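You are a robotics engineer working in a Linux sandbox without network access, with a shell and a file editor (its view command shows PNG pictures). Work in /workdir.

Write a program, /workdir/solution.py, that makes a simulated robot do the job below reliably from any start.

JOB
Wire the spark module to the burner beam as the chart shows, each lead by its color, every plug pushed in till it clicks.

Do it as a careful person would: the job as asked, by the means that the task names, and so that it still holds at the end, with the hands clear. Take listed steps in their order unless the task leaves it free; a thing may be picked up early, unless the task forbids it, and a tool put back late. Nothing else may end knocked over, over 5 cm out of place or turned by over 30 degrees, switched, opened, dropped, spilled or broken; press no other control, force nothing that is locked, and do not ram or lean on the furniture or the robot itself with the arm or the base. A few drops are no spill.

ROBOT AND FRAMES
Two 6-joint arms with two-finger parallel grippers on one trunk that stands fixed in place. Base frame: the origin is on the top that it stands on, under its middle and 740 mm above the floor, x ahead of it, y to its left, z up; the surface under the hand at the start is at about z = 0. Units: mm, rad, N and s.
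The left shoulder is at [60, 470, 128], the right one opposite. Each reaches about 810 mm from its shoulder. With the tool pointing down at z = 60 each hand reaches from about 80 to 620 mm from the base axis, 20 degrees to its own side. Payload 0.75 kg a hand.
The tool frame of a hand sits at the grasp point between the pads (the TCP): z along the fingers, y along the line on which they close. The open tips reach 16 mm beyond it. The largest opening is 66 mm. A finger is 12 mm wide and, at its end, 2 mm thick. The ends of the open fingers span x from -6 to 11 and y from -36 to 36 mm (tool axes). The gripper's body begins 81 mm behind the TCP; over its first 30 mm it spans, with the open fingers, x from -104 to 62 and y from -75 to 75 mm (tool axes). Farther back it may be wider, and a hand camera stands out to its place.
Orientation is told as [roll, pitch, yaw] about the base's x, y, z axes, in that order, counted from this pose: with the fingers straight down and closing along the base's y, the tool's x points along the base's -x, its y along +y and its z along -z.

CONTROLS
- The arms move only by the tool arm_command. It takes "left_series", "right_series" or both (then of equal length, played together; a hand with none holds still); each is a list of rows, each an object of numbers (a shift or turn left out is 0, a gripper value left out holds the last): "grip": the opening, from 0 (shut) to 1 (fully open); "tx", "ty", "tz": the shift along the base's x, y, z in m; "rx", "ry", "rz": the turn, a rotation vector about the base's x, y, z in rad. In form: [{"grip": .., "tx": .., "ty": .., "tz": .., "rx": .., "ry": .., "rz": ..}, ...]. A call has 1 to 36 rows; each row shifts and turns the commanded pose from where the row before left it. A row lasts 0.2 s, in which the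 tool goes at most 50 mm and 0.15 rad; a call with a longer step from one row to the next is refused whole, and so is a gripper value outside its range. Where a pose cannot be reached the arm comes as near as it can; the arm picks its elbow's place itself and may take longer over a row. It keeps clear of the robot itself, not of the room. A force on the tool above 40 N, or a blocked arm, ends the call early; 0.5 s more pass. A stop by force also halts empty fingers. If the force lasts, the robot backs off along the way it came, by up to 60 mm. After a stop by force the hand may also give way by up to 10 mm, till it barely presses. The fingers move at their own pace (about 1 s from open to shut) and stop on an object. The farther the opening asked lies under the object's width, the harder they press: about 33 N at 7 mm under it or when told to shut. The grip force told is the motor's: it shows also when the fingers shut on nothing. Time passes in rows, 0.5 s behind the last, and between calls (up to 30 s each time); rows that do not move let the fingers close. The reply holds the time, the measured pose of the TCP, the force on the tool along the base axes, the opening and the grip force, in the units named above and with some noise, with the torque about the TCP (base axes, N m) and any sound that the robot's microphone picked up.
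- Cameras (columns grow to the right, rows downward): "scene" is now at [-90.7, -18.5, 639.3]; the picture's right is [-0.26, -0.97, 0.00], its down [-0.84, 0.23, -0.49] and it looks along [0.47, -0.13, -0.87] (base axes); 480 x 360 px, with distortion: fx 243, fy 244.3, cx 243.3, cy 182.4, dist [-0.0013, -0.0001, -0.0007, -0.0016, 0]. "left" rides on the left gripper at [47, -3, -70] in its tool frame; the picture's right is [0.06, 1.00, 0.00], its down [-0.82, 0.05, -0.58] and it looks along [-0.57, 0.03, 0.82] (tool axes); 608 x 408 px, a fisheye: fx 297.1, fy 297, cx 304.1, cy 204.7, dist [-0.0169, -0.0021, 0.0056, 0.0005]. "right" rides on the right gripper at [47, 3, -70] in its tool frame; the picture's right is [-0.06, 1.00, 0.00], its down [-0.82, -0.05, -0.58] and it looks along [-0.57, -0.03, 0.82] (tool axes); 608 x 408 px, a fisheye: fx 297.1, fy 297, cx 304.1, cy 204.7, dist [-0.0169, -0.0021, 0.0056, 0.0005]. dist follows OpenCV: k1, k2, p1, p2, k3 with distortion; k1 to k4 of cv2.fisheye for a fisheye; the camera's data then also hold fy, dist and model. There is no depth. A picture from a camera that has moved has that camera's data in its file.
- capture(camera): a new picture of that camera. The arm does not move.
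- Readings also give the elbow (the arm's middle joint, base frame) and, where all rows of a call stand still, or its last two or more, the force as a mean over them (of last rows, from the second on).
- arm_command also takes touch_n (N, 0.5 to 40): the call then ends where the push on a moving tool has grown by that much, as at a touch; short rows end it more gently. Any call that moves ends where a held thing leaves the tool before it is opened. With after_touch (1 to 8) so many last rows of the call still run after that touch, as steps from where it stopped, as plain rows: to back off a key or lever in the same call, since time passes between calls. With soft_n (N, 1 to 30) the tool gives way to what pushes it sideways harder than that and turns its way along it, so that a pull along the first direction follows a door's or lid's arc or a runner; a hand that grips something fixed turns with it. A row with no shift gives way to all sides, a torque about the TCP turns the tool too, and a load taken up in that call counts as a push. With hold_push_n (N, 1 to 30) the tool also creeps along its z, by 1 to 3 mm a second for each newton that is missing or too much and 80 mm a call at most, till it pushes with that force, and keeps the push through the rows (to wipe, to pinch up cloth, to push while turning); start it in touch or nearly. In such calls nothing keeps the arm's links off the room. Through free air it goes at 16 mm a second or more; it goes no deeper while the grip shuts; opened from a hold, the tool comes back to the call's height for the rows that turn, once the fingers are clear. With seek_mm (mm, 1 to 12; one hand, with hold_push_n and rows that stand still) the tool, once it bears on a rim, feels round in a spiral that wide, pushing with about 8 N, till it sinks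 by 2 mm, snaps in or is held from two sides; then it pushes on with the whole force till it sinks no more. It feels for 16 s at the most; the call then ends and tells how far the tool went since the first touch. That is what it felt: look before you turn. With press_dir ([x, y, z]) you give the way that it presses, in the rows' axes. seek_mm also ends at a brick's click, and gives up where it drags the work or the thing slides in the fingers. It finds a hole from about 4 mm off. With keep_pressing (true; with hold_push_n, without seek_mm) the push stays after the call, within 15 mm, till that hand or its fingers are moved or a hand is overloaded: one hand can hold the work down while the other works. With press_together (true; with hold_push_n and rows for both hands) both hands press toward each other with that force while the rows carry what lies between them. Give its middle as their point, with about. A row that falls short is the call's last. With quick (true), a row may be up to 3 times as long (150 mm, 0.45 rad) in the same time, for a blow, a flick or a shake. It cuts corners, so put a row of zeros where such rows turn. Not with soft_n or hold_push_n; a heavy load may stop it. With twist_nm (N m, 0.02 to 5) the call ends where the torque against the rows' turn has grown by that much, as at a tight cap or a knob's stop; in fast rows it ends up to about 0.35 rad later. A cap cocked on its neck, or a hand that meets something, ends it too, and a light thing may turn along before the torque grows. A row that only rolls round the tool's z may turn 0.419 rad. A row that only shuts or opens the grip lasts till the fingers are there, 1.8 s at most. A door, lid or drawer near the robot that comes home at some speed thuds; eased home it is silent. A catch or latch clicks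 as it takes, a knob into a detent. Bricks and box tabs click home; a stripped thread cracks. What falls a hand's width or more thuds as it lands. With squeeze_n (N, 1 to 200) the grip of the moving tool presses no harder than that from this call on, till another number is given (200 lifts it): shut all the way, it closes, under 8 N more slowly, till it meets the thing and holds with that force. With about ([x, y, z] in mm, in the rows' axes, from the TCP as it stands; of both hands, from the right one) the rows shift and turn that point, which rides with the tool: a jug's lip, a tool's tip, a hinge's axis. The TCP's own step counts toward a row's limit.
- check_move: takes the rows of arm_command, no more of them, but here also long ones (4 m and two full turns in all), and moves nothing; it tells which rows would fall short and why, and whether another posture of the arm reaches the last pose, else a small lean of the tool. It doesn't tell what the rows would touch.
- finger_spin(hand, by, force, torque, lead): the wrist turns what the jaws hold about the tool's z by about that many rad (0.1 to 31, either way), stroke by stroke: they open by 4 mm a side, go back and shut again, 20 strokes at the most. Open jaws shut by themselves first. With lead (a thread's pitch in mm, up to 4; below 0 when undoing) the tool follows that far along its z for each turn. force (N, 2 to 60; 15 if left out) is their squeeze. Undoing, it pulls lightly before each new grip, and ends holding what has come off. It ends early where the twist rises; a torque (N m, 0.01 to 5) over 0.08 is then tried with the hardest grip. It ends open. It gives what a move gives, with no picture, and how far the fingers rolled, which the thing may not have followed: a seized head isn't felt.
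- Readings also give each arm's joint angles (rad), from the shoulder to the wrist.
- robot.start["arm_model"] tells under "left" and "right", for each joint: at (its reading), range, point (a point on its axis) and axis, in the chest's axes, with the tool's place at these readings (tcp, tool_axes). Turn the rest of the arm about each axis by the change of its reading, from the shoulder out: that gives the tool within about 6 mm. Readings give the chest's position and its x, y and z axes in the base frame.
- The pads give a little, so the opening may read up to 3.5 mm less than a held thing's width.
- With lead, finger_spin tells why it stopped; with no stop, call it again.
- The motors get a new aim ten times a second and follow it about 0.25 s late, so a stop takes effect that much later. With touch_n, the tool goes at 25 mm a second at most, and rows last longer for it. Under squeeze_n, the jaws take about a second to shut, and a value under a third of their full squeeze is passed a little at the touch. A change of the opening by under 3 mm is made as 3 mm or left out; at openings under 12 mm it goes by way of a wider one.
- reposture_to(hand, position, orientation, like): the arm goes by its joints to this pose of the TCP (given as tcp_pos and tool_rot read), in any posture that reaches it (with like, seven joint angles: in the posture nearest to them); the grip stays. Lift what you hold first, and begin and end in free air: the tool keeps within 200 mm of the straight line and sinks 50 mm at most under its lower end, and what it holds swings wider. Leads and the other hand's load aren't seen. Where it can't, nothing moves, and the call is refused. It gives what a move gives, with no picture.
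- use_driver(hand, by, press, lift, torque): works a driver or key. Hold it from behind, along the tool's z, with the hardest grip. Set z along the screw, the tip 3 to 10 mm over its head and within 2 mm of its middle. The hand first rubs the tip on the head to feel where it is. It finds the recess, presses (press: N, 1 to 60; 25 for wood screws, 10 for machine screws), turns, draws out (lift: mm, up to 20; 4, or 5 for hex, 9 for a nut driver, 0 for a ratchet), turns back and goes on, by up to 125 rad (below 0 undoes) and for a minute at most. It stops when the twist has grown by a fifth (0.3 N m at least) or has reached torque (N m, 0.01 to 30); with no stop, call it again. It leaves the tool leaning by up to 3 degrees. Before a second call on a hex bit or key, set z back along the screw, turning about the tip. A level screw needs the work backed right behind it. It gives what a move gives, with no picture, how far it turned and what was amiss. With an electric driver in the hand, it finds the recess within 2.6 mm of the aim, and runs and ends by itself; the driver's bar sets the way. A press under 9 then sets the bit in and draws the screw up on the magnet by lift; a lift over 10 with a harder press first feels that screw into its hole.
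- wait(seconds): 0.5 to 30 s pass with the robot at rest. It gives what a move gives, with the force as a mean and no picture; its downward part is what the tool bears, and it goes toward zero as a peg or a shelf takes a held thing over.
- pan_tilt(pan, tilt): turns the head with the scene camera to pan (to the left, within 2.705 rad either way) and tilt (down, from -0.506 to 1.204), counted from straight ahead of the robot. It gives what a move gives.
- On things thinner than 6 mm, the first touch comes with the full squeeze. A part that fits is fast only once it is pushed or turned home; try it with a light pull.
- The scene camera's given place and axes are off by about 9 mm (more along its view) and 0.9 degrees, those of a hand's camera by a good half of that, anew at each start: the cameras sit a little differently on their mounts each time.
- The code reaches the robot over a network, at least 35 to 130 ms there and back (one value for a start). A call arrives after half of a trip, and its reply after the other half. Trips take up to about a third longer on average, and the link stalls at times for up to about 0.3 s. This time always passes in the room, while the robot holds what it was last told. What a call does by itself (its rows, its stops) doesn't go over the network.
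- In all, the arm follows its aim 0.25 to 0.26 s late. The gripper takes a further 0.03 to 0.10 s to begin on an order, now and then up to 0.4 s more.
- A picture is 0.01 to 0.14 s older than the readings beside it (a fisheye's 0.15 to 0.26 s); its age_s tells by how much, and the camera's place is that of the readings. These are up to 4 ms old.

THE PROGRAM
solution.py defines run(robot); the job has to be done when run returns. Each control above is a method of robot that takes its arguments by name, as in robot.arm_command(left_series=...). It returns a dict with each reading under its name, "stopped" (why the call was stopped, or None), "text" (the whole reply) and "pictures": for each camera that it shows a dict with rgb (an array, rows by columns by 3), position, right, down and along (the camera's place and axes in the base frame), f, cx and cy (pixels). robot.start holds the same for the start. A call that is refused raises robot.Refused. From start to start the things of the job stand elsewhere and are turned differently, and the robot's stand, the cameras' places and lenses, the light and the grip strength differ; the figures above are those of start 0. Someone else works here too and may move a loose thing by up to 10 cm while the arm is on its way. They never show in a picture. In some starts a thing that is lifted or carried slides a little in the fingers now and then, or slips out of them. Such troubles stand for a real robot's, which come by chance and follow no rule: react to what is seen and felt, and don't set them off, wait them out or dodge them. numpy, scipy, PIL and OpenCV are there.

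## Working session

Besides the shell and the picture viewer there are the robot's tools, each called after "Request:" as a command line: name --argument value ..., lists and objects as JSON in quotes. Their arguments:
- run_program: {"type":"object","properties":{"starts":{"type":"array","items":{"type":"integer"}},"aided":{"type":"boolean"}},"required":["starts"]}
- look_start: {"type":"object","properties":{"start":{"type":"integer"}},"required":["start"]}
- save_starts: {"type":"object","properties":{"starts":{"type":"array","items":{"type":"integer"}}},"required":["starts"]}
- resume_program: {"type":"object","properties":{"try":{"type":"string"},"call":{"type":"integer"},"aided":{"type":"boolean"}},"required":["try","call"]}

Start 0 reads:
time_s: 0.0
left_tcp_pos: [288.1, 32.8, 241.4]
left_tool_rot: [0.014, 0.009, -0.002]
left_force: [-0.7, 0.7, -0.5]
left_wrist_torque: [-0.02, -0.01, 0.0]
left_grip_width: 66.0
left_gripper_force: 0.0
left_joint angles: [1.089, 0.562, 0.0, 0.7, 0.002, 1.895, 1.087]
left_elbow: [157.1, 283.8, 349.9]
right_tcp_pos: [314.8, -277.0, 295.7]
right_tool_rot: [-0.007, 0.007, 0.0]
right_force: [0.7, 0.9, -0.5]
right_wrist_torque: [0.03, -0.01, 0.0]
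right_grip_width: 66.0
right_gripper_force: 0.0
right_joint angles: [0.649, -0.105, 0.0, 1.464, 0.0, 1.791, 0.649]
right_elbow: [82.0, -453.1, 432.9]
chest position: [0.0, 0.1, 128.0]
chest axes: [[1.0, 0.0, 0.0], [0.0, 1.0, 0.0], [0.0, 0.0, 1.0]]
head pan, tilt: [-0.26, 1.063]
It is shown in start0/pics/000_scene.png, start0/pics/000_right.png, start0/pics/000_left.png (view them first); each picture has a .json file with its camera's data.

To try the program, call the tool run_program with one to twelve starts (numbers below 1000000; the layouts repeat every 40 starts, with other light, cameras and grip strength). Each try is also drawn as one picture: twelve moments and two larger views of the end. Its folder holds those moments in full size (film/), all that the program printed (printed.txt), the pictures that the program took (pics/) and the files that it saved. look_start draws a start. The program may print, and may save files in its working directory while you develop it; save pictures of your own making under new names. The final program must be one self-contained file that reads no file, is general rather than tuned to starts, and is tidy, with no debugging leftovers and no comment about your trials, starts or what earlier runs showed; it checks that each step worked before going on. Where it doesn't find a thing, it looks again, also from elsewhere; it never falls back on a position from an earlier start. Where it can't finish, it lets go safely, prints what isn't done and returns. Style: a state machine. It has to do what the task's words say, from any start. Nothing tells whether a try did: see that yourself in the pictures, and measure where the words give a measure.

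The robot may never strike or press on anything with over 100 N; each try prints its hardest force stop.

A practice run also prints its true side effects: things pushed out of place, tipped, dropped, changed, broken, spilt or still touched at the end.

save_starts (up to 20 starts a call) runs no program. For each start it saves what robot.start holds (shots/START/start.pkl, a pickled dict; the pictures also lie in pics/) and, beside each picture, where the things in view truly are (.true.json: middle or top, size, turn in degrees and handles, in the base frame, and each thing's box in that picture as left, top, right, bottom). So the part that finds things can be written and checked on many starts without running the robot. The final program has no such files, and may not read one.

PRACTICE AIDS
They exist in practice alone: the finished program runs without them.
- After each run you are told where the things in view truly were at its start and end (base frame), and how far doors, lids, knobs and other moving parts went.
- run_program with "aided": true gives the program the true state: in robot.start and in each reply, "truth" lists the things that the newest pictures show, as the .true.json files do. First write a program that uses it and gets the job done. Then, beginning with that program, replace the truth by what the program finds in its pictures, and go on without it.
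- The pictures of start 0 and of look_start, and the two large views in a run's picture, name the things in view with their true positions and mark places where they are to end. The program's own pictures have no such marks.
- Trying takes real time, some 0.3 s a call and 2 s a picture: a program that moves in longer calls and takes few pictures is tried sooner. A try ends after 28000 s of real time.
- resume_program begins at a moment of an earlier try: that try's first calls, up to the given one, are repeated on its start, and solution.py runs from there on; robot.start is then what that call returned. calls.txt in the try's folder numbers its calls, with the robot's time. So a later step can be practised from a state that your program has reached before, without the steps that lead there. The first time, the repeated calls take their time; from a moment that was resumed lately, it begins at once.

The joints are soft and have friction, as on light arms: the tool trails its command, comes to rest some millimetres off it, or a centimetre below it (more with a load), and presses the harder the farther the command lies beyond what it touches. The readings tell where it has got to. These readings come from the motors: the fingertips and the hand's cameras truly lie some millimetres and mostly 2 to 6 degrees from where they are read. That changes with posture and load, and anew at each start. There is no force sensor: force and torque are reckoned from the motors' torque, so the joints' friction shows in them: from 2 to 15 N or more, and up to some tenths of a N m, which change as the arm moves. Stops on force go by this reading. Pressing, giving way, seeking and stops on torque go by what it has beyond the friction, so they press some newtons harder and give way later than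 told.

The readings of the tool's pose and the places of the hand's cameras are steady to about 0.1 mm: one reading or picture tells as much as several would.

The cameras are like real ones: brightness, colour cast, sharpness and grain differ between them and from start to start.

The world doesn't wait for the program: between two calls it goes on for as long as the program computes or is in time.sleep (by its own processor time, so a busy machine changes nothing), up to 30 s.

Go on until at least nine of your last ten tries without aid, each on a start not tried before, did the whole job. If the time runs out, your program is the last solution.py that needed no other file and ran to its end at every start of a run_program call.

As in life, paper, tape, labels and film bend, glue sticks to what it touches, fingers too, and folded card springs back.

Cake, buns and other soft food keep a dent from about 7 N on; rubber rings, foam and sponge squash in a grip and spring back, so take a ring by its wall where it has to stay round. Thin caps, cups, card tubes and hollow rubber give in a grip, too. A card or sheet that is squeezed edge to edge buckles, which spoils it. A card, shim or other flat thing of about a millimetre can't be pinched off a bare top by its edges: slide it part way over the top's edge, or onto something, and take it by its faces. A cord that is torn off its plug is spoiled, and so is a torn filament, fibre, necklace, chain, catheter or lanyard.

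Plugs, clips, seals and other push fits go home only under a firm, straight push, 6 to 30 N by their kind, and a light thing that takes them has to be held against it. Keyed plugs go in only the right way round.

```bash
cd /workdir; ls -laR . | head -50; cat start0/pics/*.json; nproc; free -g; python3 -c "import cv2, scipy, numpy; print(cv2.__version__, scipy.__version__, numpy.__version__)"
```

```text
.:
total 16
drwxr-xr-x  4 agent agent 4096 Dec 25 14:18 .
drwxr-xr-x 22 root  root  4096 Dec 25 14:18 ..
drwxr-xr-x  2 agent agent 4096 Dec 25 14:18 pics
drwxr-xr-x  3 agent agent 4096 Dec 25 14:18 start0

./pics:
total 8
drwxr-xr-x 2 agent agent 4096 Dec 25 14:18 .
drwxr-xr-x 4 agent agent 4096 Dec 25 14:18 ..

./start0:
total 12
drwxr-xr-x 3 agent agent 4096 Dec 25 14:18 .
drwxr-xr-x 4 agent agent 4096 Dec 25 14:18 ..
drwxr-xr-x 2 agent agent 4096 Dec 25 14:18 pics

./start0/pics:
total 996
drwxr-xr-x 2 agent agent   4096 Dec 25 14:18 .
drwxr-xr-x 3 agent agent   4096 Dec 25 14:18 ..
-rw-r--r-- 1 agent agent    271 Jan  1  1970 000_left.json
-rw-r--r-- 1 agent agent 396441 Jan  1  1970 000_left.png
-rw-r--r-- 1 agent agent    275 Jan  1  1970 000_right.json
-rw-r--r-- 1 agent agent 331187 Jan  1  1970 000_right.png
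-rw-r--r-- 1 agent agent    277 Jan  1  1970 000_scene.json
-rw-r--r-- 1 agent agent 267824 Jan  1  1970 000_scene.png
{"position": [242.1, 28.5, 311.8], "right": [-0.0591, 0.9982, 0.0138], "down": [0.8215, 0.0407, 0.5687], "along": [0.5671, 0.0449, -0.8224], "f": 297.1, "cx": 304.1, "cy": 204.7, "fy": 297.0, "dist": [-0.0169, -0.0021, 0.0056, 0.0005], "model": "fisheye", "age_s": 0.222}{"position": [268.3, -273.2, 366.3], "right": [0.0592, 0.9982, -0.0068], "down": [0.8207, -0.0448, 0.5697], "along": [0.5684, -0.0393, -0.8218], "f": 297.1, "cx": 304.1, "cy": 204.7, "fy": 297.0, "dist": [-0.0169, -0.0021, 0.0056, 0.0005], "model": "fisheye", "age_s": 0.167}{"position": [-90.7, -18.5, 639.3], "right": [-0.2577, -0.9662, 0.0], "down": [-0.8444, 0.2252, -0.4861], "along": [0.4696, -0.1252, -0.8739], "f": 243.0, "cx": 243.3, "cy": 182.4, "fy": 244.3, "dist": [-0.0013, -0.0001, -0.0007, -0.0016, 0], "model": "radial", "age_s": 0.045}2
               total        used        free      shared  buff/cache   available
Mem:               3           0           3           0           0           3
Swap:              0           0           0
4.12.0 1.16.1 2.3.5
```

View /workdir/start0/pics/000_scene.png

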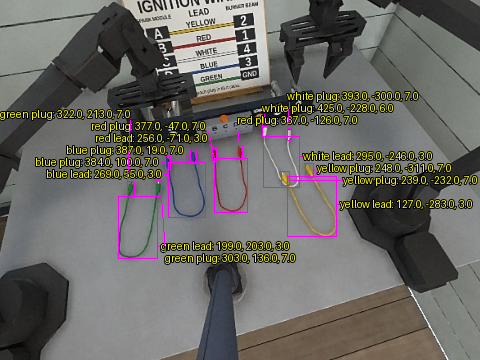

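View /workdir/start0/pics/000_right.png

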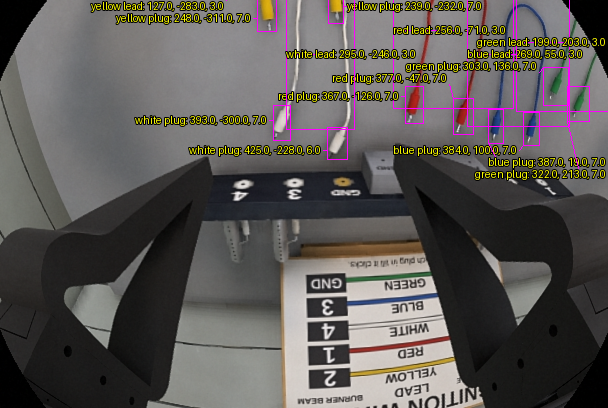

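View /workdir/start0/pics/000_left.png

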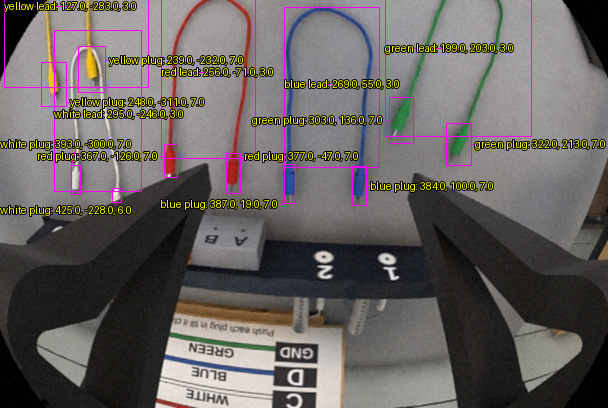

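Request:
save_starts --starts '[0,1,2,3,4,5,6,7,8,9,10,11,12,13,14,15,16,17,18,19]'

```text
shots/0: start.pkl, pics/000_scene.true.json, pics/000_right.true.json, pics/000_left.true.json
shots/1: start.pkl, pics/000_scene.true.json, pics/000_right.true.json, pics/000_left.true.json
shots/2: start.pkl, pics/000_scene.true.json, pics/000_right.true.json, pics/000_left.true.json
shots/3: start.pkl, pics/000_scene.true.json, pics/000_right.true.json, pics/000_left.true.json
shots/4: start.pkl, pics/000_scene.true.json, pics/000_right.true.json, pics/000_left.true.json
shots/5: start.pkl, pics/000_scene.true.json, pics/000_right.true.json, pics/000_left.true.json
shots/6: start.pkl, pics/000_scene.true.json, pics/000_right.true.json, pics/000_left.true.json
shots/7: start.pkl, pics/000_scene.true.json, pics/000_right.true.json, pics/000_left.true.json
shots/8: start.pkl, pics/000_scene.true.json, pics/000_right.true.json, pics/000_left.true.json
shots/9: start.pkl, pics/000_scene.true.json, pics/000_right.true.json, pics/000_left.true.json
shots/10: start.pkl, pics/000_scene.true.json, pics/000_right.true.json, pics/000_left.true.json
shots/11: start.pkl, pics/000_scene.true.json, pics/000_right.true.json, pics/000_left.true.json
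shots/12: start.pkl, pics/000_scene.true.json, pics/000_right.true.json, pics/000_left.true.json
shots/13: start.pkl, pics/000_scene.true.json, pics/000_right.true.json, pics/000_left.true.json
shots/14: start.pkl, pics/000_scene.true.json, pics/000_right.true.json, pics/000_left.true.json
shots/15: start.pkl, pics/000_scene.true.json, pics/000_right.true.json, pics/000_left.true.json
shots/16: start.pkl, pics/000_scene.true.json, pics/000_right.true.json, pics/000_left.true.json
shots/17: start.pkl, pics/000_scene.true.json, pics/000_right.true.json, pics/000_left.true.json
shots/18: start.pkl, pics/000_scene.true.json, pics/000_right.true.json, pics/000_left.true.json
shots/19: start.pkl, pics/000_scene.true.json, pics/000_right.true.json, pics/000_left.true.json
```

Request:
look_start --start 1

```text
time_s: 0.0
left_tcp_pos: [395.5, 469.7, 204.1]
left_tool_rot: [0.003, 0.012, -0.002]
left_force: [0.7, -0.3, 0.2]
left_wrist_torque: [0.02, -0.02, 0.0]
left_grip_width: 66.1
left_gripper_force: 0.1
left_joint angles: [0.003, -0.066, 0.0, 1.73, -0.003, 1.492, 0.002]
left_elbow: [98.9, 470.1, 431.0]
right_tcp_pos: [281.9, -309.3, 348.9]
right_tool_rot: [-0.004, 0.009, 0.0]
right_force: [0.2, -0.1, -0.2]
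right_wrist_torque: [0.0, 0.0, 0.03]
right_grip_width: 66.1
right_gripper_force: 0.1
right_joint angles: [0.625, -0.201, 0.0, 1.379, 0.003, 1.972, 0.625]
right_elbow: [59.1, -471.0, 434.0]
chest position: [-0.1, -0.0, 128.0]
chest axes: [[1.0, 0.0, 0.0], [0.0, 1.0, 0.0], [0.0, 0.0, 1.0]]
head pan, tilt: [-0.211, 1.134]
pictures: runs/002_start1/pics/000_scene.png, runs/002_start1/pics/000_right.png, runs/002_start1/pics/000_left.png
```

```bash
cd /workdir; ls -R shots/0; cat shots/0/pics/000_scene.true.json; echo; python3 -c "
import pickle
s=pickle.load(open('shots/0/start.pkl','rb'))
for k,v in s.items():
    if k=='pictures':
        for c,p in v.items(): print(c,{a:(b if a!='rgb' else b.shape) for a,b in p.items()})
    else: print(k,repr(v))
"
```

```text
shots/0:
pics
start.pkl

shots/0/pics:
000_left.json
000_left.png
000_left.true.json
000_right.json
000_right.png
000_right.true.json
000_scene.json
000_scene.png
000_scene.true.json
{"time_s": 0.0, "things": [{"name": "red lead", "centre": [256.0, -71.0, 3.0], "corners": [[194.0, -35.0, 2.0], [185.0, -87.0, 2.0], [344.0, -123.0, 6.0], [354.0, -44.0, 6.0]], "top_z": 6.0, "box": [214, 158, 247, 212]}, {"name": "red plug", "centre": [377.0, -47.0, 7.0], "size": [13.0, 13.0, 50.0], "yaw": -97.0, "tilt": 90, "foot_top_z": [0.0, 13.0], "box": [212, 148, 216, 161]}, {"name": "red plug", "centre": [367.0, -126.0, 7.0], "size": [13.0, 13.0, 50.0], "yaw": -97.0, "tilt": 90, "foot_top_z": [0.0, 13.0], "box": [237, 145, 242, 159]}, {"name": "yellow lead", "centre": [127.0, -283.0, 3.0], "corners": [[216.0, -234.0, 6.0], [56.0, -266.0, 2.0], [59.0, -311.0, 2.0], [225.0, -313.0, 6.0]], "top_z": 6.0, "box": [287, 176, 336, 236]}, {"name": "yellow plug", "centre": [239.0, -232.0, 7.0], "size": [13.0, 13.0, 50.0], "yaw": -84.0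, "tilt": 90, "foot_top_z": [0.0, 13.0], "box": [281, 171, 289, 185]}, {"name": "yellow plug", "centre": [248.0, -311.0, 7.0], "size": [13.0, 13.0, 50.0], "yaw": -84.0, "tilt": 90, "foot_top_z": [0.0, 13.0], "box": [305, 163, 313, 177]}, {"name": "blue lead", "centre": [269.0, 55.0, 3.0], "corners": [[361.0, 99.0, 6.0], [206.0, 83.0, 2.0], [203.0, 23.0, 2.0], [364.0, 19.0, 6.0]], "top_z": 6.0, "box": [168, 162, 205, 217]}, {"name": "blue plug", "centre": [384.0, 100.0, 7.0], "size": [13.0, 13.0, 50.0], "yaw": -88.0, "tilt": 90, "foot_top_z": [0.0, 13.0], "box": [165, 156, 170, 169]}, {"name": "blue plug", "centre": [387.0, 19.0, 7.0], "size": [13.0, 13.0, 50.0], "yaw": -88.0, "tilt": 90, "foot_top_z": [0.0, 13.0], "box": [190, 149, 196, 163]}, {"name": "white lead", "centre": [295.0, -246.0, 3.0], "corners": [[215.0, -231.0, 2.0], [215.0, -263.0, 2.0], [372.0, -291.0, 6.0], [404.0, -218.0, 6.0]], "top_z": 6.0, "box": [263, 136, 299, 187]}, {"name": "white plug", "centre": [425.0, -228.0, 6.0], "size": [13.0, 13.0, 50.0], "yaw": -114.0, "tilt": 90, "foot_top_z": [0.0, 13.0], "box": [262, 126, 267, 136]}, {"name": "white plug", "centre": [393.0, -300.0, 7.0], "size": [13.0, 13.0, 50.0], "yaw": -114.0, "tilt": 90, "foot_top_z": [0.0, 13.0], "box": [287, 128, 291, 140]}, {"name": "green lead", "centre": [199.0, 203.0, 3.0], "corners": [[141.0, 247.0, 2.0], [125.0, 195.0, 2.0], [280.0, 141.0, 6.0], [300.0, 219.0, 6.0]], "top_z": 6.0, "box": [118, 196, 157, 258]}, {"name": "green plug", "centre": [322.0, 213.0, 7.0], "size": [13.0, 13.0, 50.0], "yaw": -104.0, "tilt": 90, "foot_top_z": [0.0, 13.0], "box": [127, 181, 134, 196]}, {"name": "green plug", "centre": [303.0, 136.0, 7.0], "size": [13.0, 13.0, 50.0], "yaw": -104.0, "tilt": 90, "foot_top_z": [0.0, 13.0], "box": [155, 180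, 161, 196]}]}
stopped None
text 'time_s: 0.0\nleft_tcp_pos: [288.1, 32.8, 241.4]\nleft_tool_rot: [0.014, 0.009, -0.002]\nleft_force: [-0.7, 0.7, -0.5]\nleft_wrist_torque: [-0.02, -0.01, 0.0]\nleft_grip_width: 66.0\nleft_gripper_force: 0.0\nleft_joint angles: [1.089, 0.562, 0.0, 0.7, 0.002, 1.895, 1.087]\nleft_elbow: [157.1, 283.8, 349.9]\nright_tcp_pos: [314.8, -277.0, 295.7]\nright_tool_rot: [-0.007, 0.007, 0.0]\nright_force: [0.7, 0.9, -0.5]\nright_wrist_torque: [0.03, -0.01, 0.0]\nright_grip_width: 66.0\nright_gripper_force: 0.0\nright_joint angles: [0.649, -0.105, 0.0, 1.464, 0.0, 1.791, 0.649]\nright_elbow: [82.0, -453.1, 432.9]\nchest position: [0.0, 0.1, 128.0]\nchest axes: [[1.0, 0.0, 0.0], [0.0, 1.0, 0.0], [0.0, 0.0, 1.0]]\nhead pan, tilt: [-0.26, 1.063]'
time_s 0.0
left_tcp_pos [288.1, 32.8, 241.4]
left_tool_rot [0.014, 0.009, -0.002]
left_force [-0.7, 0.7, -0.5]
left_wrist_torque [-0.02, -0.01, 0.0]
left_grip_width 66.0
left_gripper_force 0.0
left_joint angles [1.089, 0.562, 0.0, 0.7, 0.002, 1.895, 1.087]
left_elbow [157.1, 283.8, 349.9]
right_tcp_pos [314.8, -277.0, 295.7]
right_tool_rot [-0.007, 0.007, 0.0]
right_force [0.7, 0.9, -0.5]
right_wrist_torque [0.03, -0.01, 0.0]
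right_grip_width 66.0
right_gripper_force 0.0
right_joint angles [0.649, -0.105, 0.0, 1.464, 0.0, 1.791, 0.649]
right_elbow [82.0, -453.1, 432.9]
chest position [0.0, 0.1, 128.0]
chest axes [[1.0, 0.0, 0.0], [0.0, 1.0, 0.0], [0.0, 0.0, 1.0]]
head pan, tilt [-0.26, 1.063]
scene {'position': array([-90.7, -18.5, 639.3]), 'right': array([-0.2577, -0.9662,  0.    ]), 'down': array([-0.8444,  0.2252, -0.4861]), 'along': array([ 0.4696, -0.1252, -0.8739]), 'f': 243.0, 'cx': 243.3, 'cy': 182.4, 'fy': 244.3, 'dist': array([-0.0013, -0.0001, -0.0007, -0.0016,  0.    ]), 'model': 'radial', 'age_s': 0.045, 'rgb': (360, 480, 3)}
right {'position': array([ 268.3, -273.2,  366.3]), 'right': array([ 0.0592,  0.9982, -0.0068]), 'down': array([ 0.8207, -0.0448,  0.5697]), 'along': array([ 0.5684, -0.0393, -0.8218]), 'f': 297.1, 'cx': 304.1, 'cy': 204.7, 'fy': 297.0, 'dist': array([-0.0169, -0.0021,  0.0056,  0.0005]), 'model': 'fisheye', 'age_s': 0.167, 'rgb': (408, 608, 3)}
left {'position': array([242.1,  28.5, 311.8]), 'right': array([-0.0591,  0.9982,  0.0138]), 'down': array([0.8215, 0.0407, 0.5687]), 'along': array([ 0.5671,  0.0449, -0.8224]), 'f': 297.1, 'cx': 304.1, 'cy': 204.7, 'fy': 297.0, 'dist': array([-0.0169, -0.0021,  0.0056,  0.0005]), 'model': 'fisheye', 'age_s': 0.222, 'rgb': (408, 608, 3)}
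arm_model {'left': {'at': [1.08909, 0.56269, 0.0, 0.69953, 0.00175, 1.89525, 1.08769], 'range': [[-3.05433, 3.05433], [-1.81514, 1.22173], [0.0, 0.0], [0.03491, 3.10669], [-3.05433, 3.05433], [-1.8326, 2.19911], [-3.05433, 3.05433]], 'point': [[60.0, 470.0, -48.0], [60.0, 470.0, 0.0], [60.0, 470.0, 0.0], [157.5, 283.5, 222.0], [245.8, 114.7, 282.7], [289.9, 30.2, 313.1], [289.0, 31.6, 208.3]], 'axis': [[0.0, 0.0, -1.0], [0.8862, 0.4633, 0.0], [0.0, 0.0, 0.0], [0.8862, 0.4633, 0.0], [-0.4415, 0.8444, -0.3036], [0.8864, 0.4628, -0.0017], [0.0089, -0.0134, 0.9999]], 'slides': [False, False, False, False, False, False, False], 'tcp': [288.2, 32.9, 113.4], 'tool_axes': [[-1.0, 0.0011, 0.0082], [0.0012, 0.9999, 0.0134], [-0.0081, 0.0134, -0.9999]]}, 'right': {'at': [0.64979, -0.10385, 0.0, 1.46363, -0.0007, 1.79141, 0.64856], 'range': [[-3.05433, 3.05433], [-1.81514, 1.22173], [0.0, 0.0], [0.03491, 3.10669], [-3.05433, 3.05433], [-1.8326, 2.19911], [-3.05433, 3.05433]], 'point': [[60.0, -470.0, -48.0], [60.0, -470.0, 0.0], [60.0, -470.0, 0.0], [82.4, -453.0, 304.6], [238.1, -334.7, 346.5], [315.9, -275.5, 367.4], [315.2, -276.2, 262.7]], 'axis': [[0.0, 0.0, 1.0], [-0.605, 0.7962, 0.0], [0.0, 0.0, 0.0], [-0.605, 0.7962, 0.0], [0.7786, 0.5916, 0.2095], [-0.6049, 0.7963, -0.0006], [-0.0072, -0.0062, -1.0]], 'slides': [False, False, False, False, False, False, False], 'tcp': [314.6, -276.8, 167.7], 'tool_axes': [[-1.0, -0.0003, 0.0064], [-0.0004, 1.0, -0.0062], [-0.0064, -0.0062, -1.0]]}}
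```

Request:
save_starts --starts '[20,21,22,23,24,25,26,27]'

```text
shots/20: start.pkl, pics/000_scene.true.json, pics/000_right.true.json, pics/000_left.true.json
shots/21: start.pkl, pics/000_scene.true.json, pics/000_right.true.json, pics/000_left.true.json
shots/22: start.pkl, pics/000_scene.true.json, pics/000_right.true.json, pics/000_left.true.json
shots/23: start.pkl, pics/000_scene.true.json, pics/000_right.true.json, pics/000_left.true.json
shots/24: start.pkl, pics/000_scene.true.json, pics/000_right.true.json, pics/000_left.true.json
shots/25: start.pkl, pics/000_scene.true.json, pics/000_right.true.json, pics/000_left.true.json
shots/26: start.pkl, pics/000_scene.true.json, pics/000_right.true.json, pics/000_left.true.json
shots/27: start.pkl, pics/000_scene.true.json, pics/000_right.true.json, pics/000_left.true.json
```

```bash
cd /workdir; mkdir -p dev v; cat > dev/mont.py <<'E'
import sys,cv2,numpy as np
def mont(files,cols,out,scale=1,crop=None,lab=None):
    ims=[]
    for i,f in enumerate(files):
        im=cv2.imread(f) if isinstance(f,str) else f.copy()
        if crop: im=im[crop[1]:crop[3],crop[0]:crop[2]]
        if scale!=1: im=cv2.resize(im,None,fx=scale,fy=scale,interpolation=cv2.INTER_CUBIC if scale>1 else cv2.INTER_AREA)
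        im=im.copy()
        if lab: cv2.putText(im,str(lab[i]),(3,14),0,0.5,(0,255,255),1)
        ims.append(im)
    h=max(i.shape[0] for i in ims);w=max(i.shape[1] for i in ims)
    rows=(len(ims)+cols-1)//cols
    M=np.zeros((rows*h,cols*w,3),np.uint8)
    for i,im in enumerate(ims):
        M[i//cols*h:i//cols*h+im.shape[0],i%cols*w:i%cols*w+im.shape[1]]=im
    cv2.imwrite(out,M)
E
cd dev; python3 -c "
from mont import *
mont([f'../shots/{i}/pics/000_scene.png' for i in range(12)],3,'../v/a.png',lab=range(12))
mont([f'../shots/{i}/pics/000_{c}.png' for i in range(3) for c in ['left','right']],2,'../v/b.png')
"
```

```text
(no output)
```

View /workdir/v/a.png

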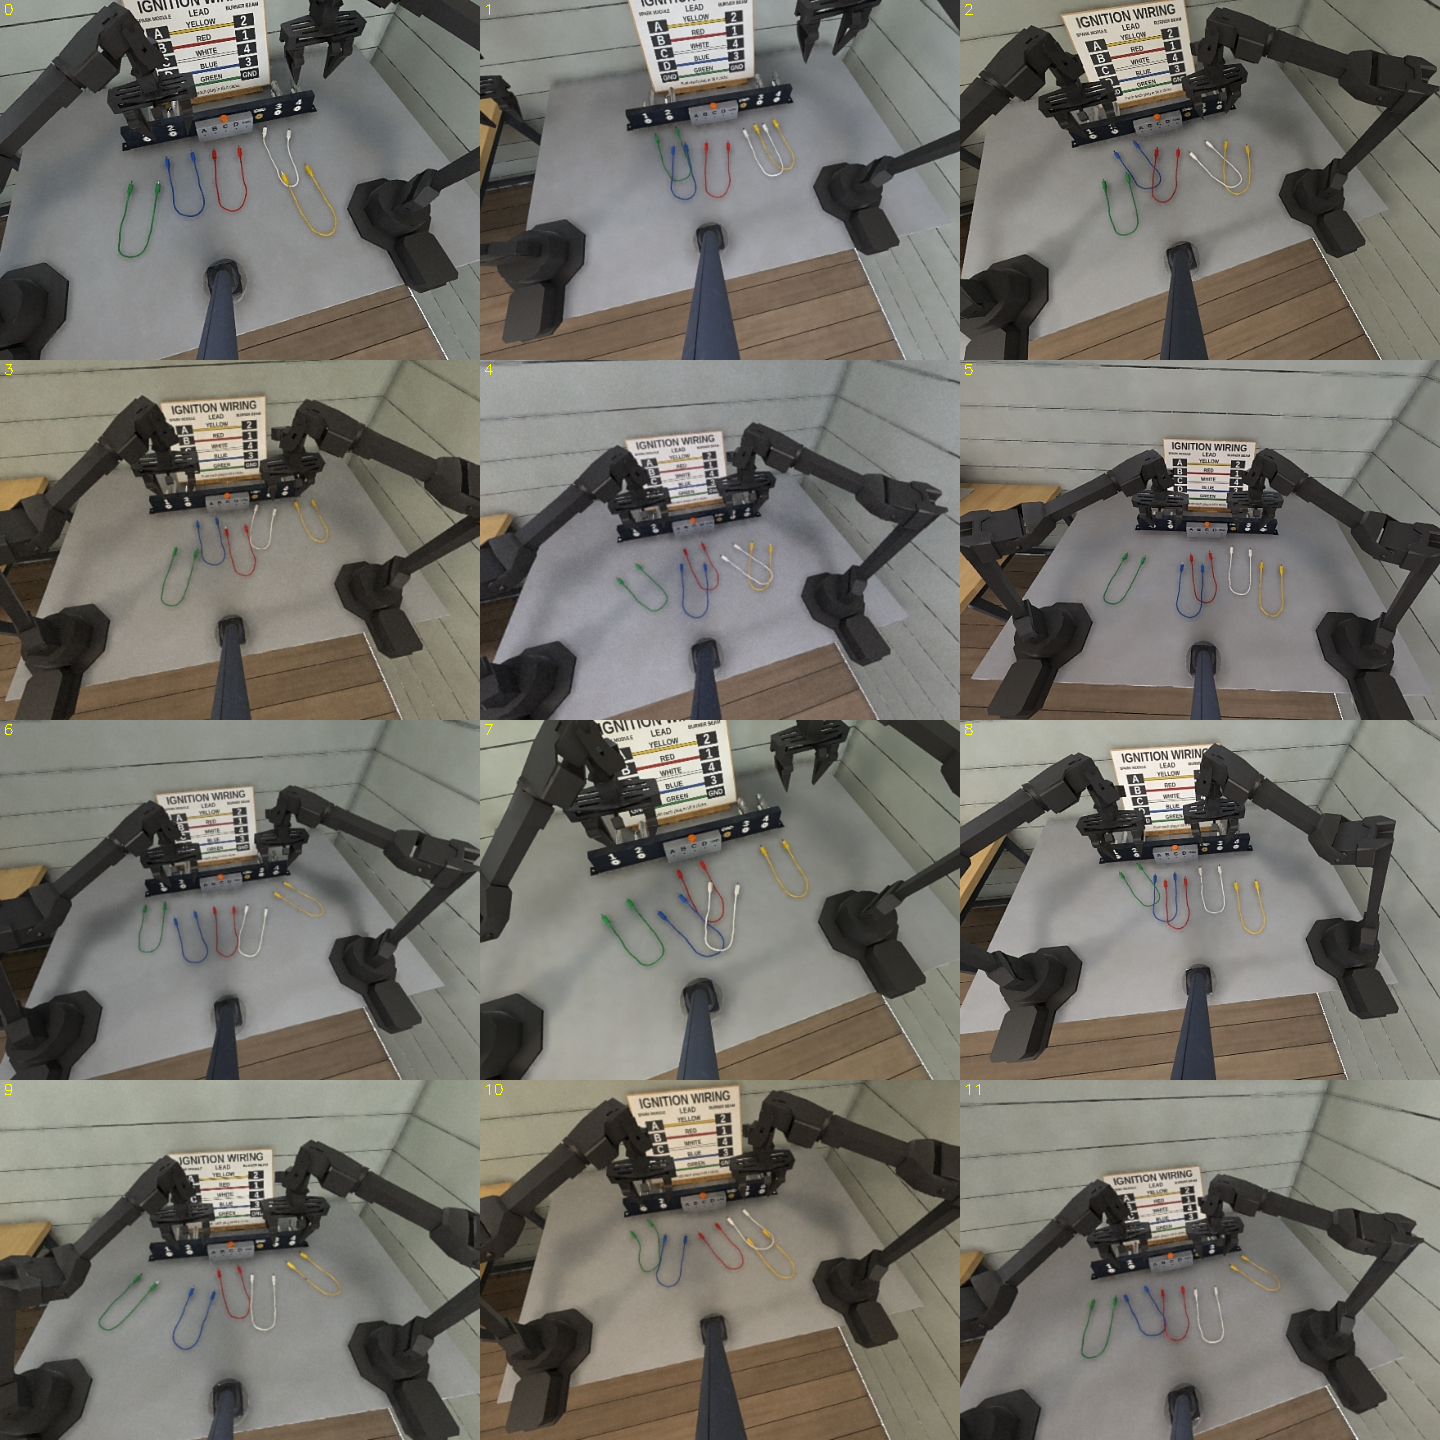

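View /workdir/v/b.png

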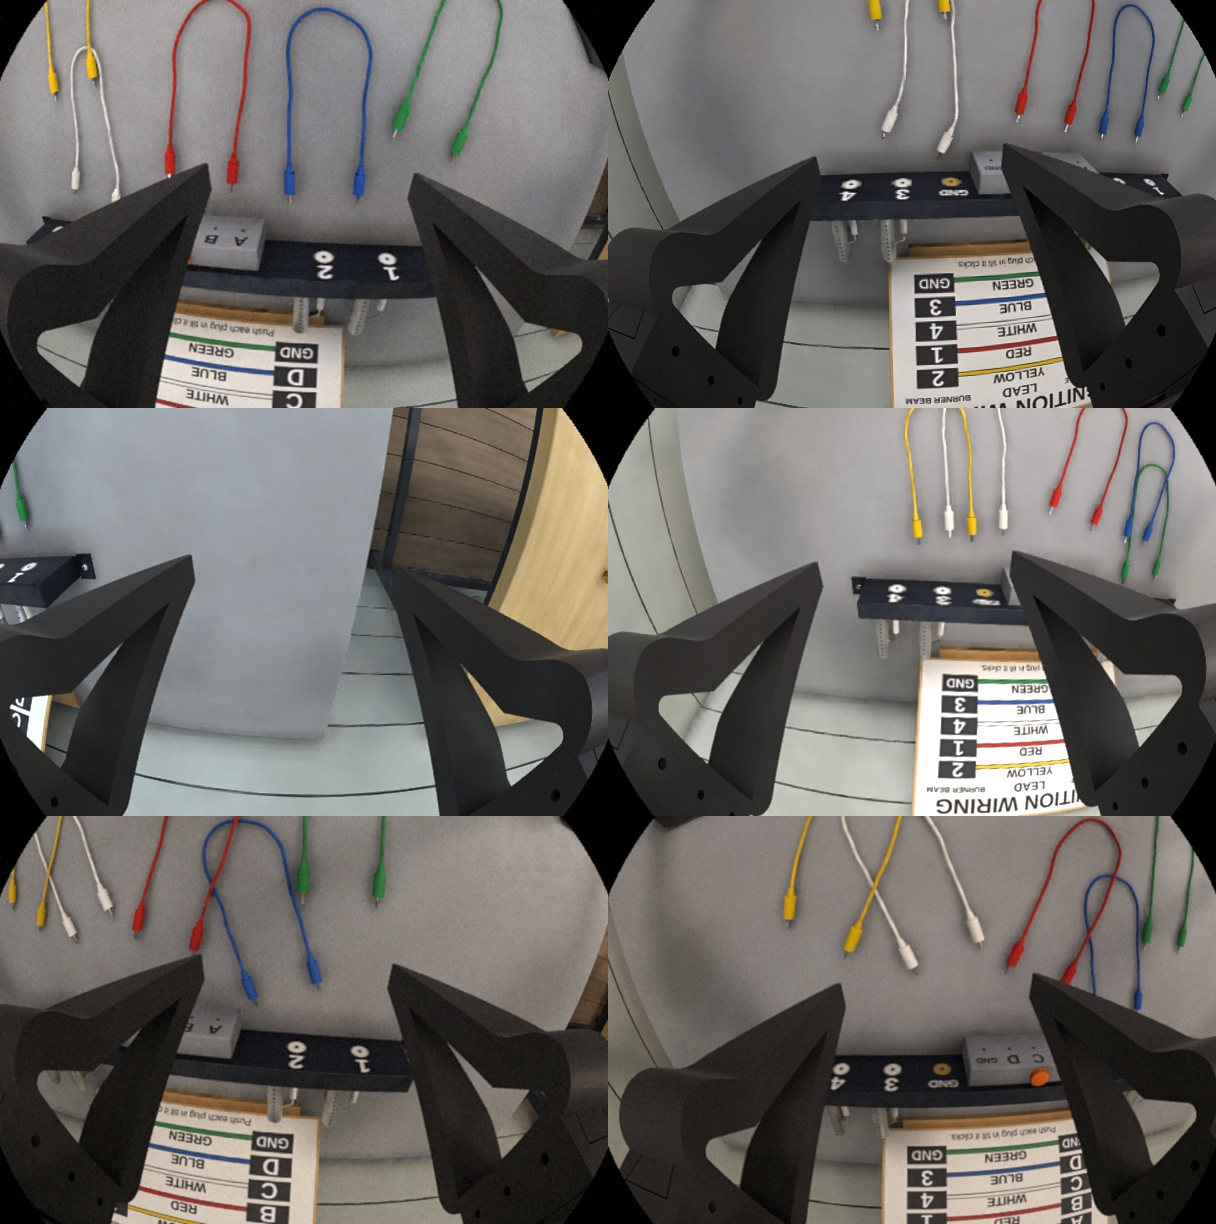

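```bash
cd /workdir; python3 -c "
import json,glob,pickle,collections
names=collections.Counter()
for i in range(28):
    T={}
    for c in ['scene','left','right']:
        d=json.load(open(f'shots/{i}/pics/000_{c}.true.json'))
        for t in d['things']:
            names[t['name']]+=1
            if 'plug' in t['name']: T[(t['name'],tuple(t['centre']))]=t
    s=pickle.load(open(f'shots/{i}/start.pkl','rb'))
    print(i,s['left_tcp_pos'],s['right_tcp_pos'],s['head pan, tilt'],s['pictures']['scene']['position'],s['pictures']['scene']['f'],s['pictures']['left']['f'],s['pictures']['left']['rgb'].shape)
    print('    ',' '.join(f\"{k[0][0]}({k[1][0]:.0f},{k[1][1]:.0f},{k[1][2]:.0f},{t['yaw']+90:.0f})\" for k,t in T.items()))
print(names)
"
cd dev; python3 -c "
from mont import *
mont([f'../shots/{i}/pics/000_scene.png' for i in range(12,28)],4,'../v/a.png',lab=range(12,28),crop=(60,0,420,270))
"
```

```text
0 [288.1, 32.8, 241.4] [314.8, -277.0, 295.7] [-0.26, 1.063] [-90.7 -18.5 639.3] 243.0 297.1 (408, 608, 3)
     r(377,-47,7,-7) r(367,-126,7,-7) y(239,-232,7,6) y(248,-311,7,6) b(384,100,7,2) b(387,19,7,2) w(425,-228,6,-24) w(393,-300,7,-24) g(322,213,7,-14) g(303,136,7,-14)
1 [395.5, 469.7, 204.1] [281.9, -309.3, 348.9] [-0.211, 1.134] [-95.4 -13.9 634.4] 203.5 297.1 (408, 608, 3)
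     r(333,-47,7,-12) r(317,-125,7,-12) y(373,-247,6,6) y(382,-327,6,6) b(343,73,6,-8) b(343,26,7,3) w(359,-201,7,6) w(368,-281,7,6) g(405,127,7,6) g(421,48,7,9)
2 [337.7, 109.2, 242.6] [301.3, -185.9, 244.5] [-0.326, 1.089] [-93.8 -22.4 637.5] 211.3 297.1 (408, 608, 3)
     r(397,-12,7,-18) r(372,-88,7,-19) y(352,-272,7,-28) y(308,-342,7,-15) b(430,129,7,20) b(457,54,7,20) w(343,-136,6,22) w(375,-210,6,23) g(322,187,7,3) g(326,107,7,3)
3 [341.2, 97.5, 265.2] [292.6, -199.9, 267.3] [-0.157, 1.004] [-84.7 -12.  643.8] 197.3 297.1 (408, 608, 3)
     r(373,-27,7,3) r(377,-107,7,3) y(468,-348,7,1) y(470,-428,7,1) b(428,85,7,5) b(435,5,7,5) w(479,-170,7,-26) w(444,-242,7,-26) g(317,173,7,-16) g(294,96,7,-16)
4 [344.7, 83.4, 242.0] [302.2, -185.1, 278.8] [-0.272, 0.906] [-79.9 -22.4 651.6] 188.5 297.1 (408, 608, 3)
     r(396,8,7,9) r(407,-71,7,8) y(358,-273,7,-25) y(325,-347,6,-25) b(328,32,7,-4) b(305,-58,7,-4) w(326,-142,7,35) w(368,-208,6,35) g(325,261,7,36) g(372,195,7,36)
5 [329.0, 132.5, 243.1] [333.9, -118.1, 242.9] [0.035, 0.892] [-70.6   2.9 646. ] 193.1 297.1 (408, 608, 3)
     r(370,61,7,9) r(383,-18,7,9) y(345,-227,7,-11) y(330,-306,7,-11) b(322,95,7,-2) b(322,13,6,2) w(418,-110,7,-7) w(408,-190,7,-7) g(366,335,7,-11) g(350,256,7,-11)
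6 [345.8, 77.5, 241.6] [351.7, -226.5, 244.5] [-0.209, 0.904] [-78.6 -17.3 651.8] 193.6 297.1 (408, 608, 3)
     r(385,-3,7,1) r(370,-80,7,-9) y(411,-279,7,39) y(461,-341,7,39) b(363,153,7,13) b(380,75,7,9) w(365,-133,7,-23) w(333,-206,7,-23) g(453,278,7,-3) g(448,198,7,-3)
7 [288.4, 36.4, 278.7] [338.0, -343.6, 286.7] [-0.321, 1.066] [-92.1 -22.6 639.1] 246.4 297.1 (408, 608, 3)
     r(385,-33,7,7) r(395,-113,7,7) y(388,-320,7,1) y(389,-400,7,1) b(260,48,7,28) b(297,-21,7,24) w(309,-111,7,-20) w(275,-186,6,-26) g(297,203,7,24) g(329,129,7,24)
8 [317.9, 155.9, 243.7] [344.9, -81.4, 242.7] [-0.103, 1.07] [-89.1  -7.4 638.8] 192.7 297.1 (408, 608, 3)
     r(380,101,6,5) r(382,21,6,0) y(339,-176,7,-3) y(335,-256,7,-3) b(410,143,7,0) b(411,62,7,2) w(428,-43,7,-1) w(427,-123,7,-1) g(441,280,7,31) g(479,208,7,32)
9 [349.7, 59.9, 241.9] [301.4, -186.9, 281.2] [-0.124, 0.878] [-75.8 -10.4 653.9] 212.3 297.1 (408, 608, 3)
     r(419,6,7,7) r(429,-74,7,7) y(427,-276,7,32) y(469,-344,7,32) b(352,107,7,-19) b(326,31,7,-19) w(382,-118,7,-10) w(368,-197,7,-10) g(435,310,7,-33) g(391,243,7,-33)
10 [340.2, 99.6, 242.0] [302.5, -185.1, 243.8] [-0.201, 1.086] [-91.3 -14.  637.8] 192.6 297.1 (408, 608, 3)
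     r(363,-14,7,24) r(395,-87,7,24) y(298,-193,7,21) y(327,-267,7,21) b(378,126,7,-14) b(358,48,7,-14) w(411,-141,7,23) w(443,-215,7,23) g(422,247,7,30) g(462,178,7,30)
11 [347.5, 68.5, 242.3] [312.4, -167.3, 243.8] [-0.271, 0.834] [-75.6 -23.4 657.7] 194.9 297.1 (408, 608, 3)
     r(378,9,6,-3) r(372,-70,6,-5) y(426,-307,7,32) y(468,-375,7,32) b(391,147,7,17) b(411,69,6,19) w(343,-115,7,-8) w(332,-194,7,-8) g(399,265,7,-8) g(388,186,7,-8)
12 [282.8, 65.1, 265.9] [342.7, -239.6, 244.0] [0.072, 0.951] [-80.2   5.8 647.8] 183.7 297.1 (408, 608, 3)
     r(396,-18,7,-6) r(395,-99,7,-13) y(467,-280,7,0) y(467,-360,7,0) b(411,117,7,24) b(443,43,7,23) w(351,-142,7,-16) w(329,-219,7,-16) g(415,258,7,19) g(441,182,7,19)
13 [318.7, 154.8, 272.4] [347.3, -69.8, 242.1] [0.164, 1.066] [-89.5  11.8 639.1] 193.5 297.1 (408, 608, 3)
     r(439,90,7,-22) r(408,16,7,-22) y(304,-161,7,-4) y(298,-241,7,-5) b(318,204,7,11) b(335,124,7,11) w(432,-91,7,0) w(432,-171,7,0) g(365,262,7,38) g(413,198,7,38)
14 [319.0, 154.5, 243.1] [281.1, -71.5, 278.0] [0.023, 0.956] [-80.4   1.9 647.4] 243.0 297.1 (408, 608, 3)
     r(374,66,7,22) r(405,-8,7,22) y(389,-211,7,19) y(416,-287,7,19) b(415,189,7,-1) b(413,109,7,-1) w(415,-66,7,24) w(448,-139,7,24) g(319,370,7,11) g(334,292,7,11)
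15 [285.6, 53.5, 286.9] [291.2, -202.6, 295.1] [-0.353, 0.927] [-83.4 -28.2 649.7] 247.2 297.1 (408, 608, 3)
     r(424,-76,7,13) r(443,-154,7,13) y(474,-380,7,3) y(478,-460,7,3) b(422,96,7,12) b(438,17,7,12) w(423,-216,7,-7) w(413,-295,7,-7) g(338,127,7,-12) g(321,49,7,-13)
16 [340.6, 97.7, 242.9] [317.9, -156.7, 281.5] [-0.094, 0.981] [-82.4  -7.3 645.4] 238.3 297.1 (408, 608, 3)
     r(378,-12,7,6) r(387,-92,7,6) y(364,-307,7,20) y(376,-381,7,11) b(406,126,7,-2) b(404,45,7,-2) w(340,-163,7,31) w(381,-231,7,28) g(332,257,7,-19) g(306,181,7,-19)
17 [290.0, 16.0, 241.4] [319.4, -270.7, 244.4] [-0.279, 1.119] [-95.2 -18.7 635.5] 205.5 297.1 (408, 608, 3)
     r(377,-82,6,-16) r(355,-159,7,-16) y(286,-317,7,-33) y(246,-387,7,-32) b(292,-15,7,-12) b(275,-93,7,-12) w(365,-198,7,7) w(375,-278,7,7) g(382,260,7,-8) g(370,181,7,-8)
18 [281.6, 69.9, 280.9] [308.5, -173.6, 244.3] [-0.302, 0.846] [-77.1 -25.8 656.5] 206.5 297.1 (408, 608, 3)
     r(393,0,7,-14) r(369,-78,7,-13) y(417,-296,6,-20) y(381,-367,6,-28) b(396,142,7,30) b(431,69,7,27) w(345,-149,7,33) w(387,-215,7,29) g(430,257,7,25) g(464,184,7,25)
19 [317.8, 156.2, 244.1] [320.1, -152.4, 279.6] [0.044, 1.056] [-87.6   3.1 639.9] 252.1 297.1 (408, 608, 3)
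     r(365,14,6,18) r(388,-58,6,10) y(423,-270,7,29) y(462,-339,7,29) b(352,168,7,0) b(351,87,7,0) w(388,-117,7,-8) w(372,-194,7,-11) g(475,352,7,-17) g(451,276,7,-17)
20 [349.3, 60.6, 242.0] [304.0, -180.8, 244.3] [0.051, 1.023] [-85.2   3.7 642.3] 189.0 297.1 (408, 608, 3)
     r(434,-29,7,-1) r(432,-109,7,-2) y(406,-268,7,-25) y(372,-340,7,-25) b(288,28,7,26) b(309,-49,7,24) w(331,-126,6,-12) w(319,-202,7,-13) g(456,281,7,-15) g(436,203,7,-15)
21 [281.8, 71.6, 289.0] [303.7, -182.8, 244.5] [0.056, 0.925] [-78.4   4.5 649.9] 186.5 297.1 (408, 608, 3)
     r(420,-112,7,4) r(435,-191,7,4) y(402,-281,7,-20) y(371,-353,7,-25) b(344,101,7,-17) b(320,24,7,-17) w(379,-156,6,7) w(370,-225,7,9) g(488,316,7,-8) g(477,236,7,-8)
22 [343.6, 86.2, 242.8] [304.2, -182.1, 244.3] [-0.215, 1.044] [-88.4 -15.6 640.7] 236.2 297.1 (408, 608, 3)
     r(370,-24,7,21) r(400,-98,7,20) y(378,-297,7,-8) y(367,-376,7,-8) b(399,119,7,14) b(418,41,7,14) w(405,-151,7,-20) w(375,-225,7,-19) g(424,284,7,16) g(447,207,7,16)
23 [343.2, 89.7, 242.8] [315.5, -162.5, 289.5] [-0.024, 0.819] [-71.5  -2.1 659.1] 231.9 297.1 (408, 608, 3)
     r(435,2,7,-2) r(432,-78,7,-2) y(441,-192,7,1) y(442,-272,7,1) b(431,126,7,0) b(429,46,6,-2) w(382,-158,7,-8) w(373,-238,6,-7) g(410,261,7,27) g(437,185,6,22)
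24 [276.8, 87.8, 285.2] [355.6, -220.0, 244.4] [0.0, 0.988] [-8.250e+01  1.000e-01  6.449e+02] 189.6 297.1 (408, 608, 3)
     r(385,3,7,-5) r(379,-77,7,-5) y(336,-209,7,-23) y(310,-285,7,-23) b(428,136,7,-9) b(414,57,7,-10) w(399,-156,7,-3) w(409,-236,7,5) g(390,294,7,6) g(399,214,7,6)
25 [341.1, 96.8, 242.7] [349.9, -229.4, 244.8] [-0.269, 1.0] [-86.2 -20.3 644.1] 222.6 297.1 (408, 608, 3)
     r(406,-21,7,-10) r(385,-97,7,-17) y(472,-349,7,-4) y(466,-429,7,-4) b(396,121,7,8) b(377,42,7,7) w(375,-148,7,9) w(388,-227,7,9) g(322,171,7,-21) g(292,91,7,-24)
26 [349.6, 60.6, 242.5] [317.8, -313.6, 303.7] [-0.089, 0.873] [-75.1  -7.6 654.3] 253.1 297.1 (408, 608, 3)
     r(437,-69,7,-25) r(403,-141,7,-25) y(397,-246,7,12) y(413,-324,7,12) b(415,71,7,-20) b(387,-4,7,-20) w(330,-112,7,6) w(339,-192,7,6) g(473,231,7,-21) g(444,157,7,-21)
27 [341.2, 95.9, 243.1] [306.5, -178.0, 244.1] [0.031, 0.824] [-71.8   2.9 658.6] 230.4 297.1 (408, 608, 3)
     r(433,-32,6,-31) r(391,-100,6,-31) y(470,-329,7,-22) y(440,-403,7,-22) b(391,103,7,4) b(396,24,7,2) w(473,-167,7,-32) w(431,-234,7,-32) g(444,273,7,-7) g(434,193,7,-7)
Counter({'red plug': 168, 'yellow plug': 168, 'blue plug': 168, 'white plug': 168, 'green plug': 168, 'red lead': 84, 'yellow lead': 84, 'blue lead': 84, 'white lead': 84, 'green lead': 84})
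```

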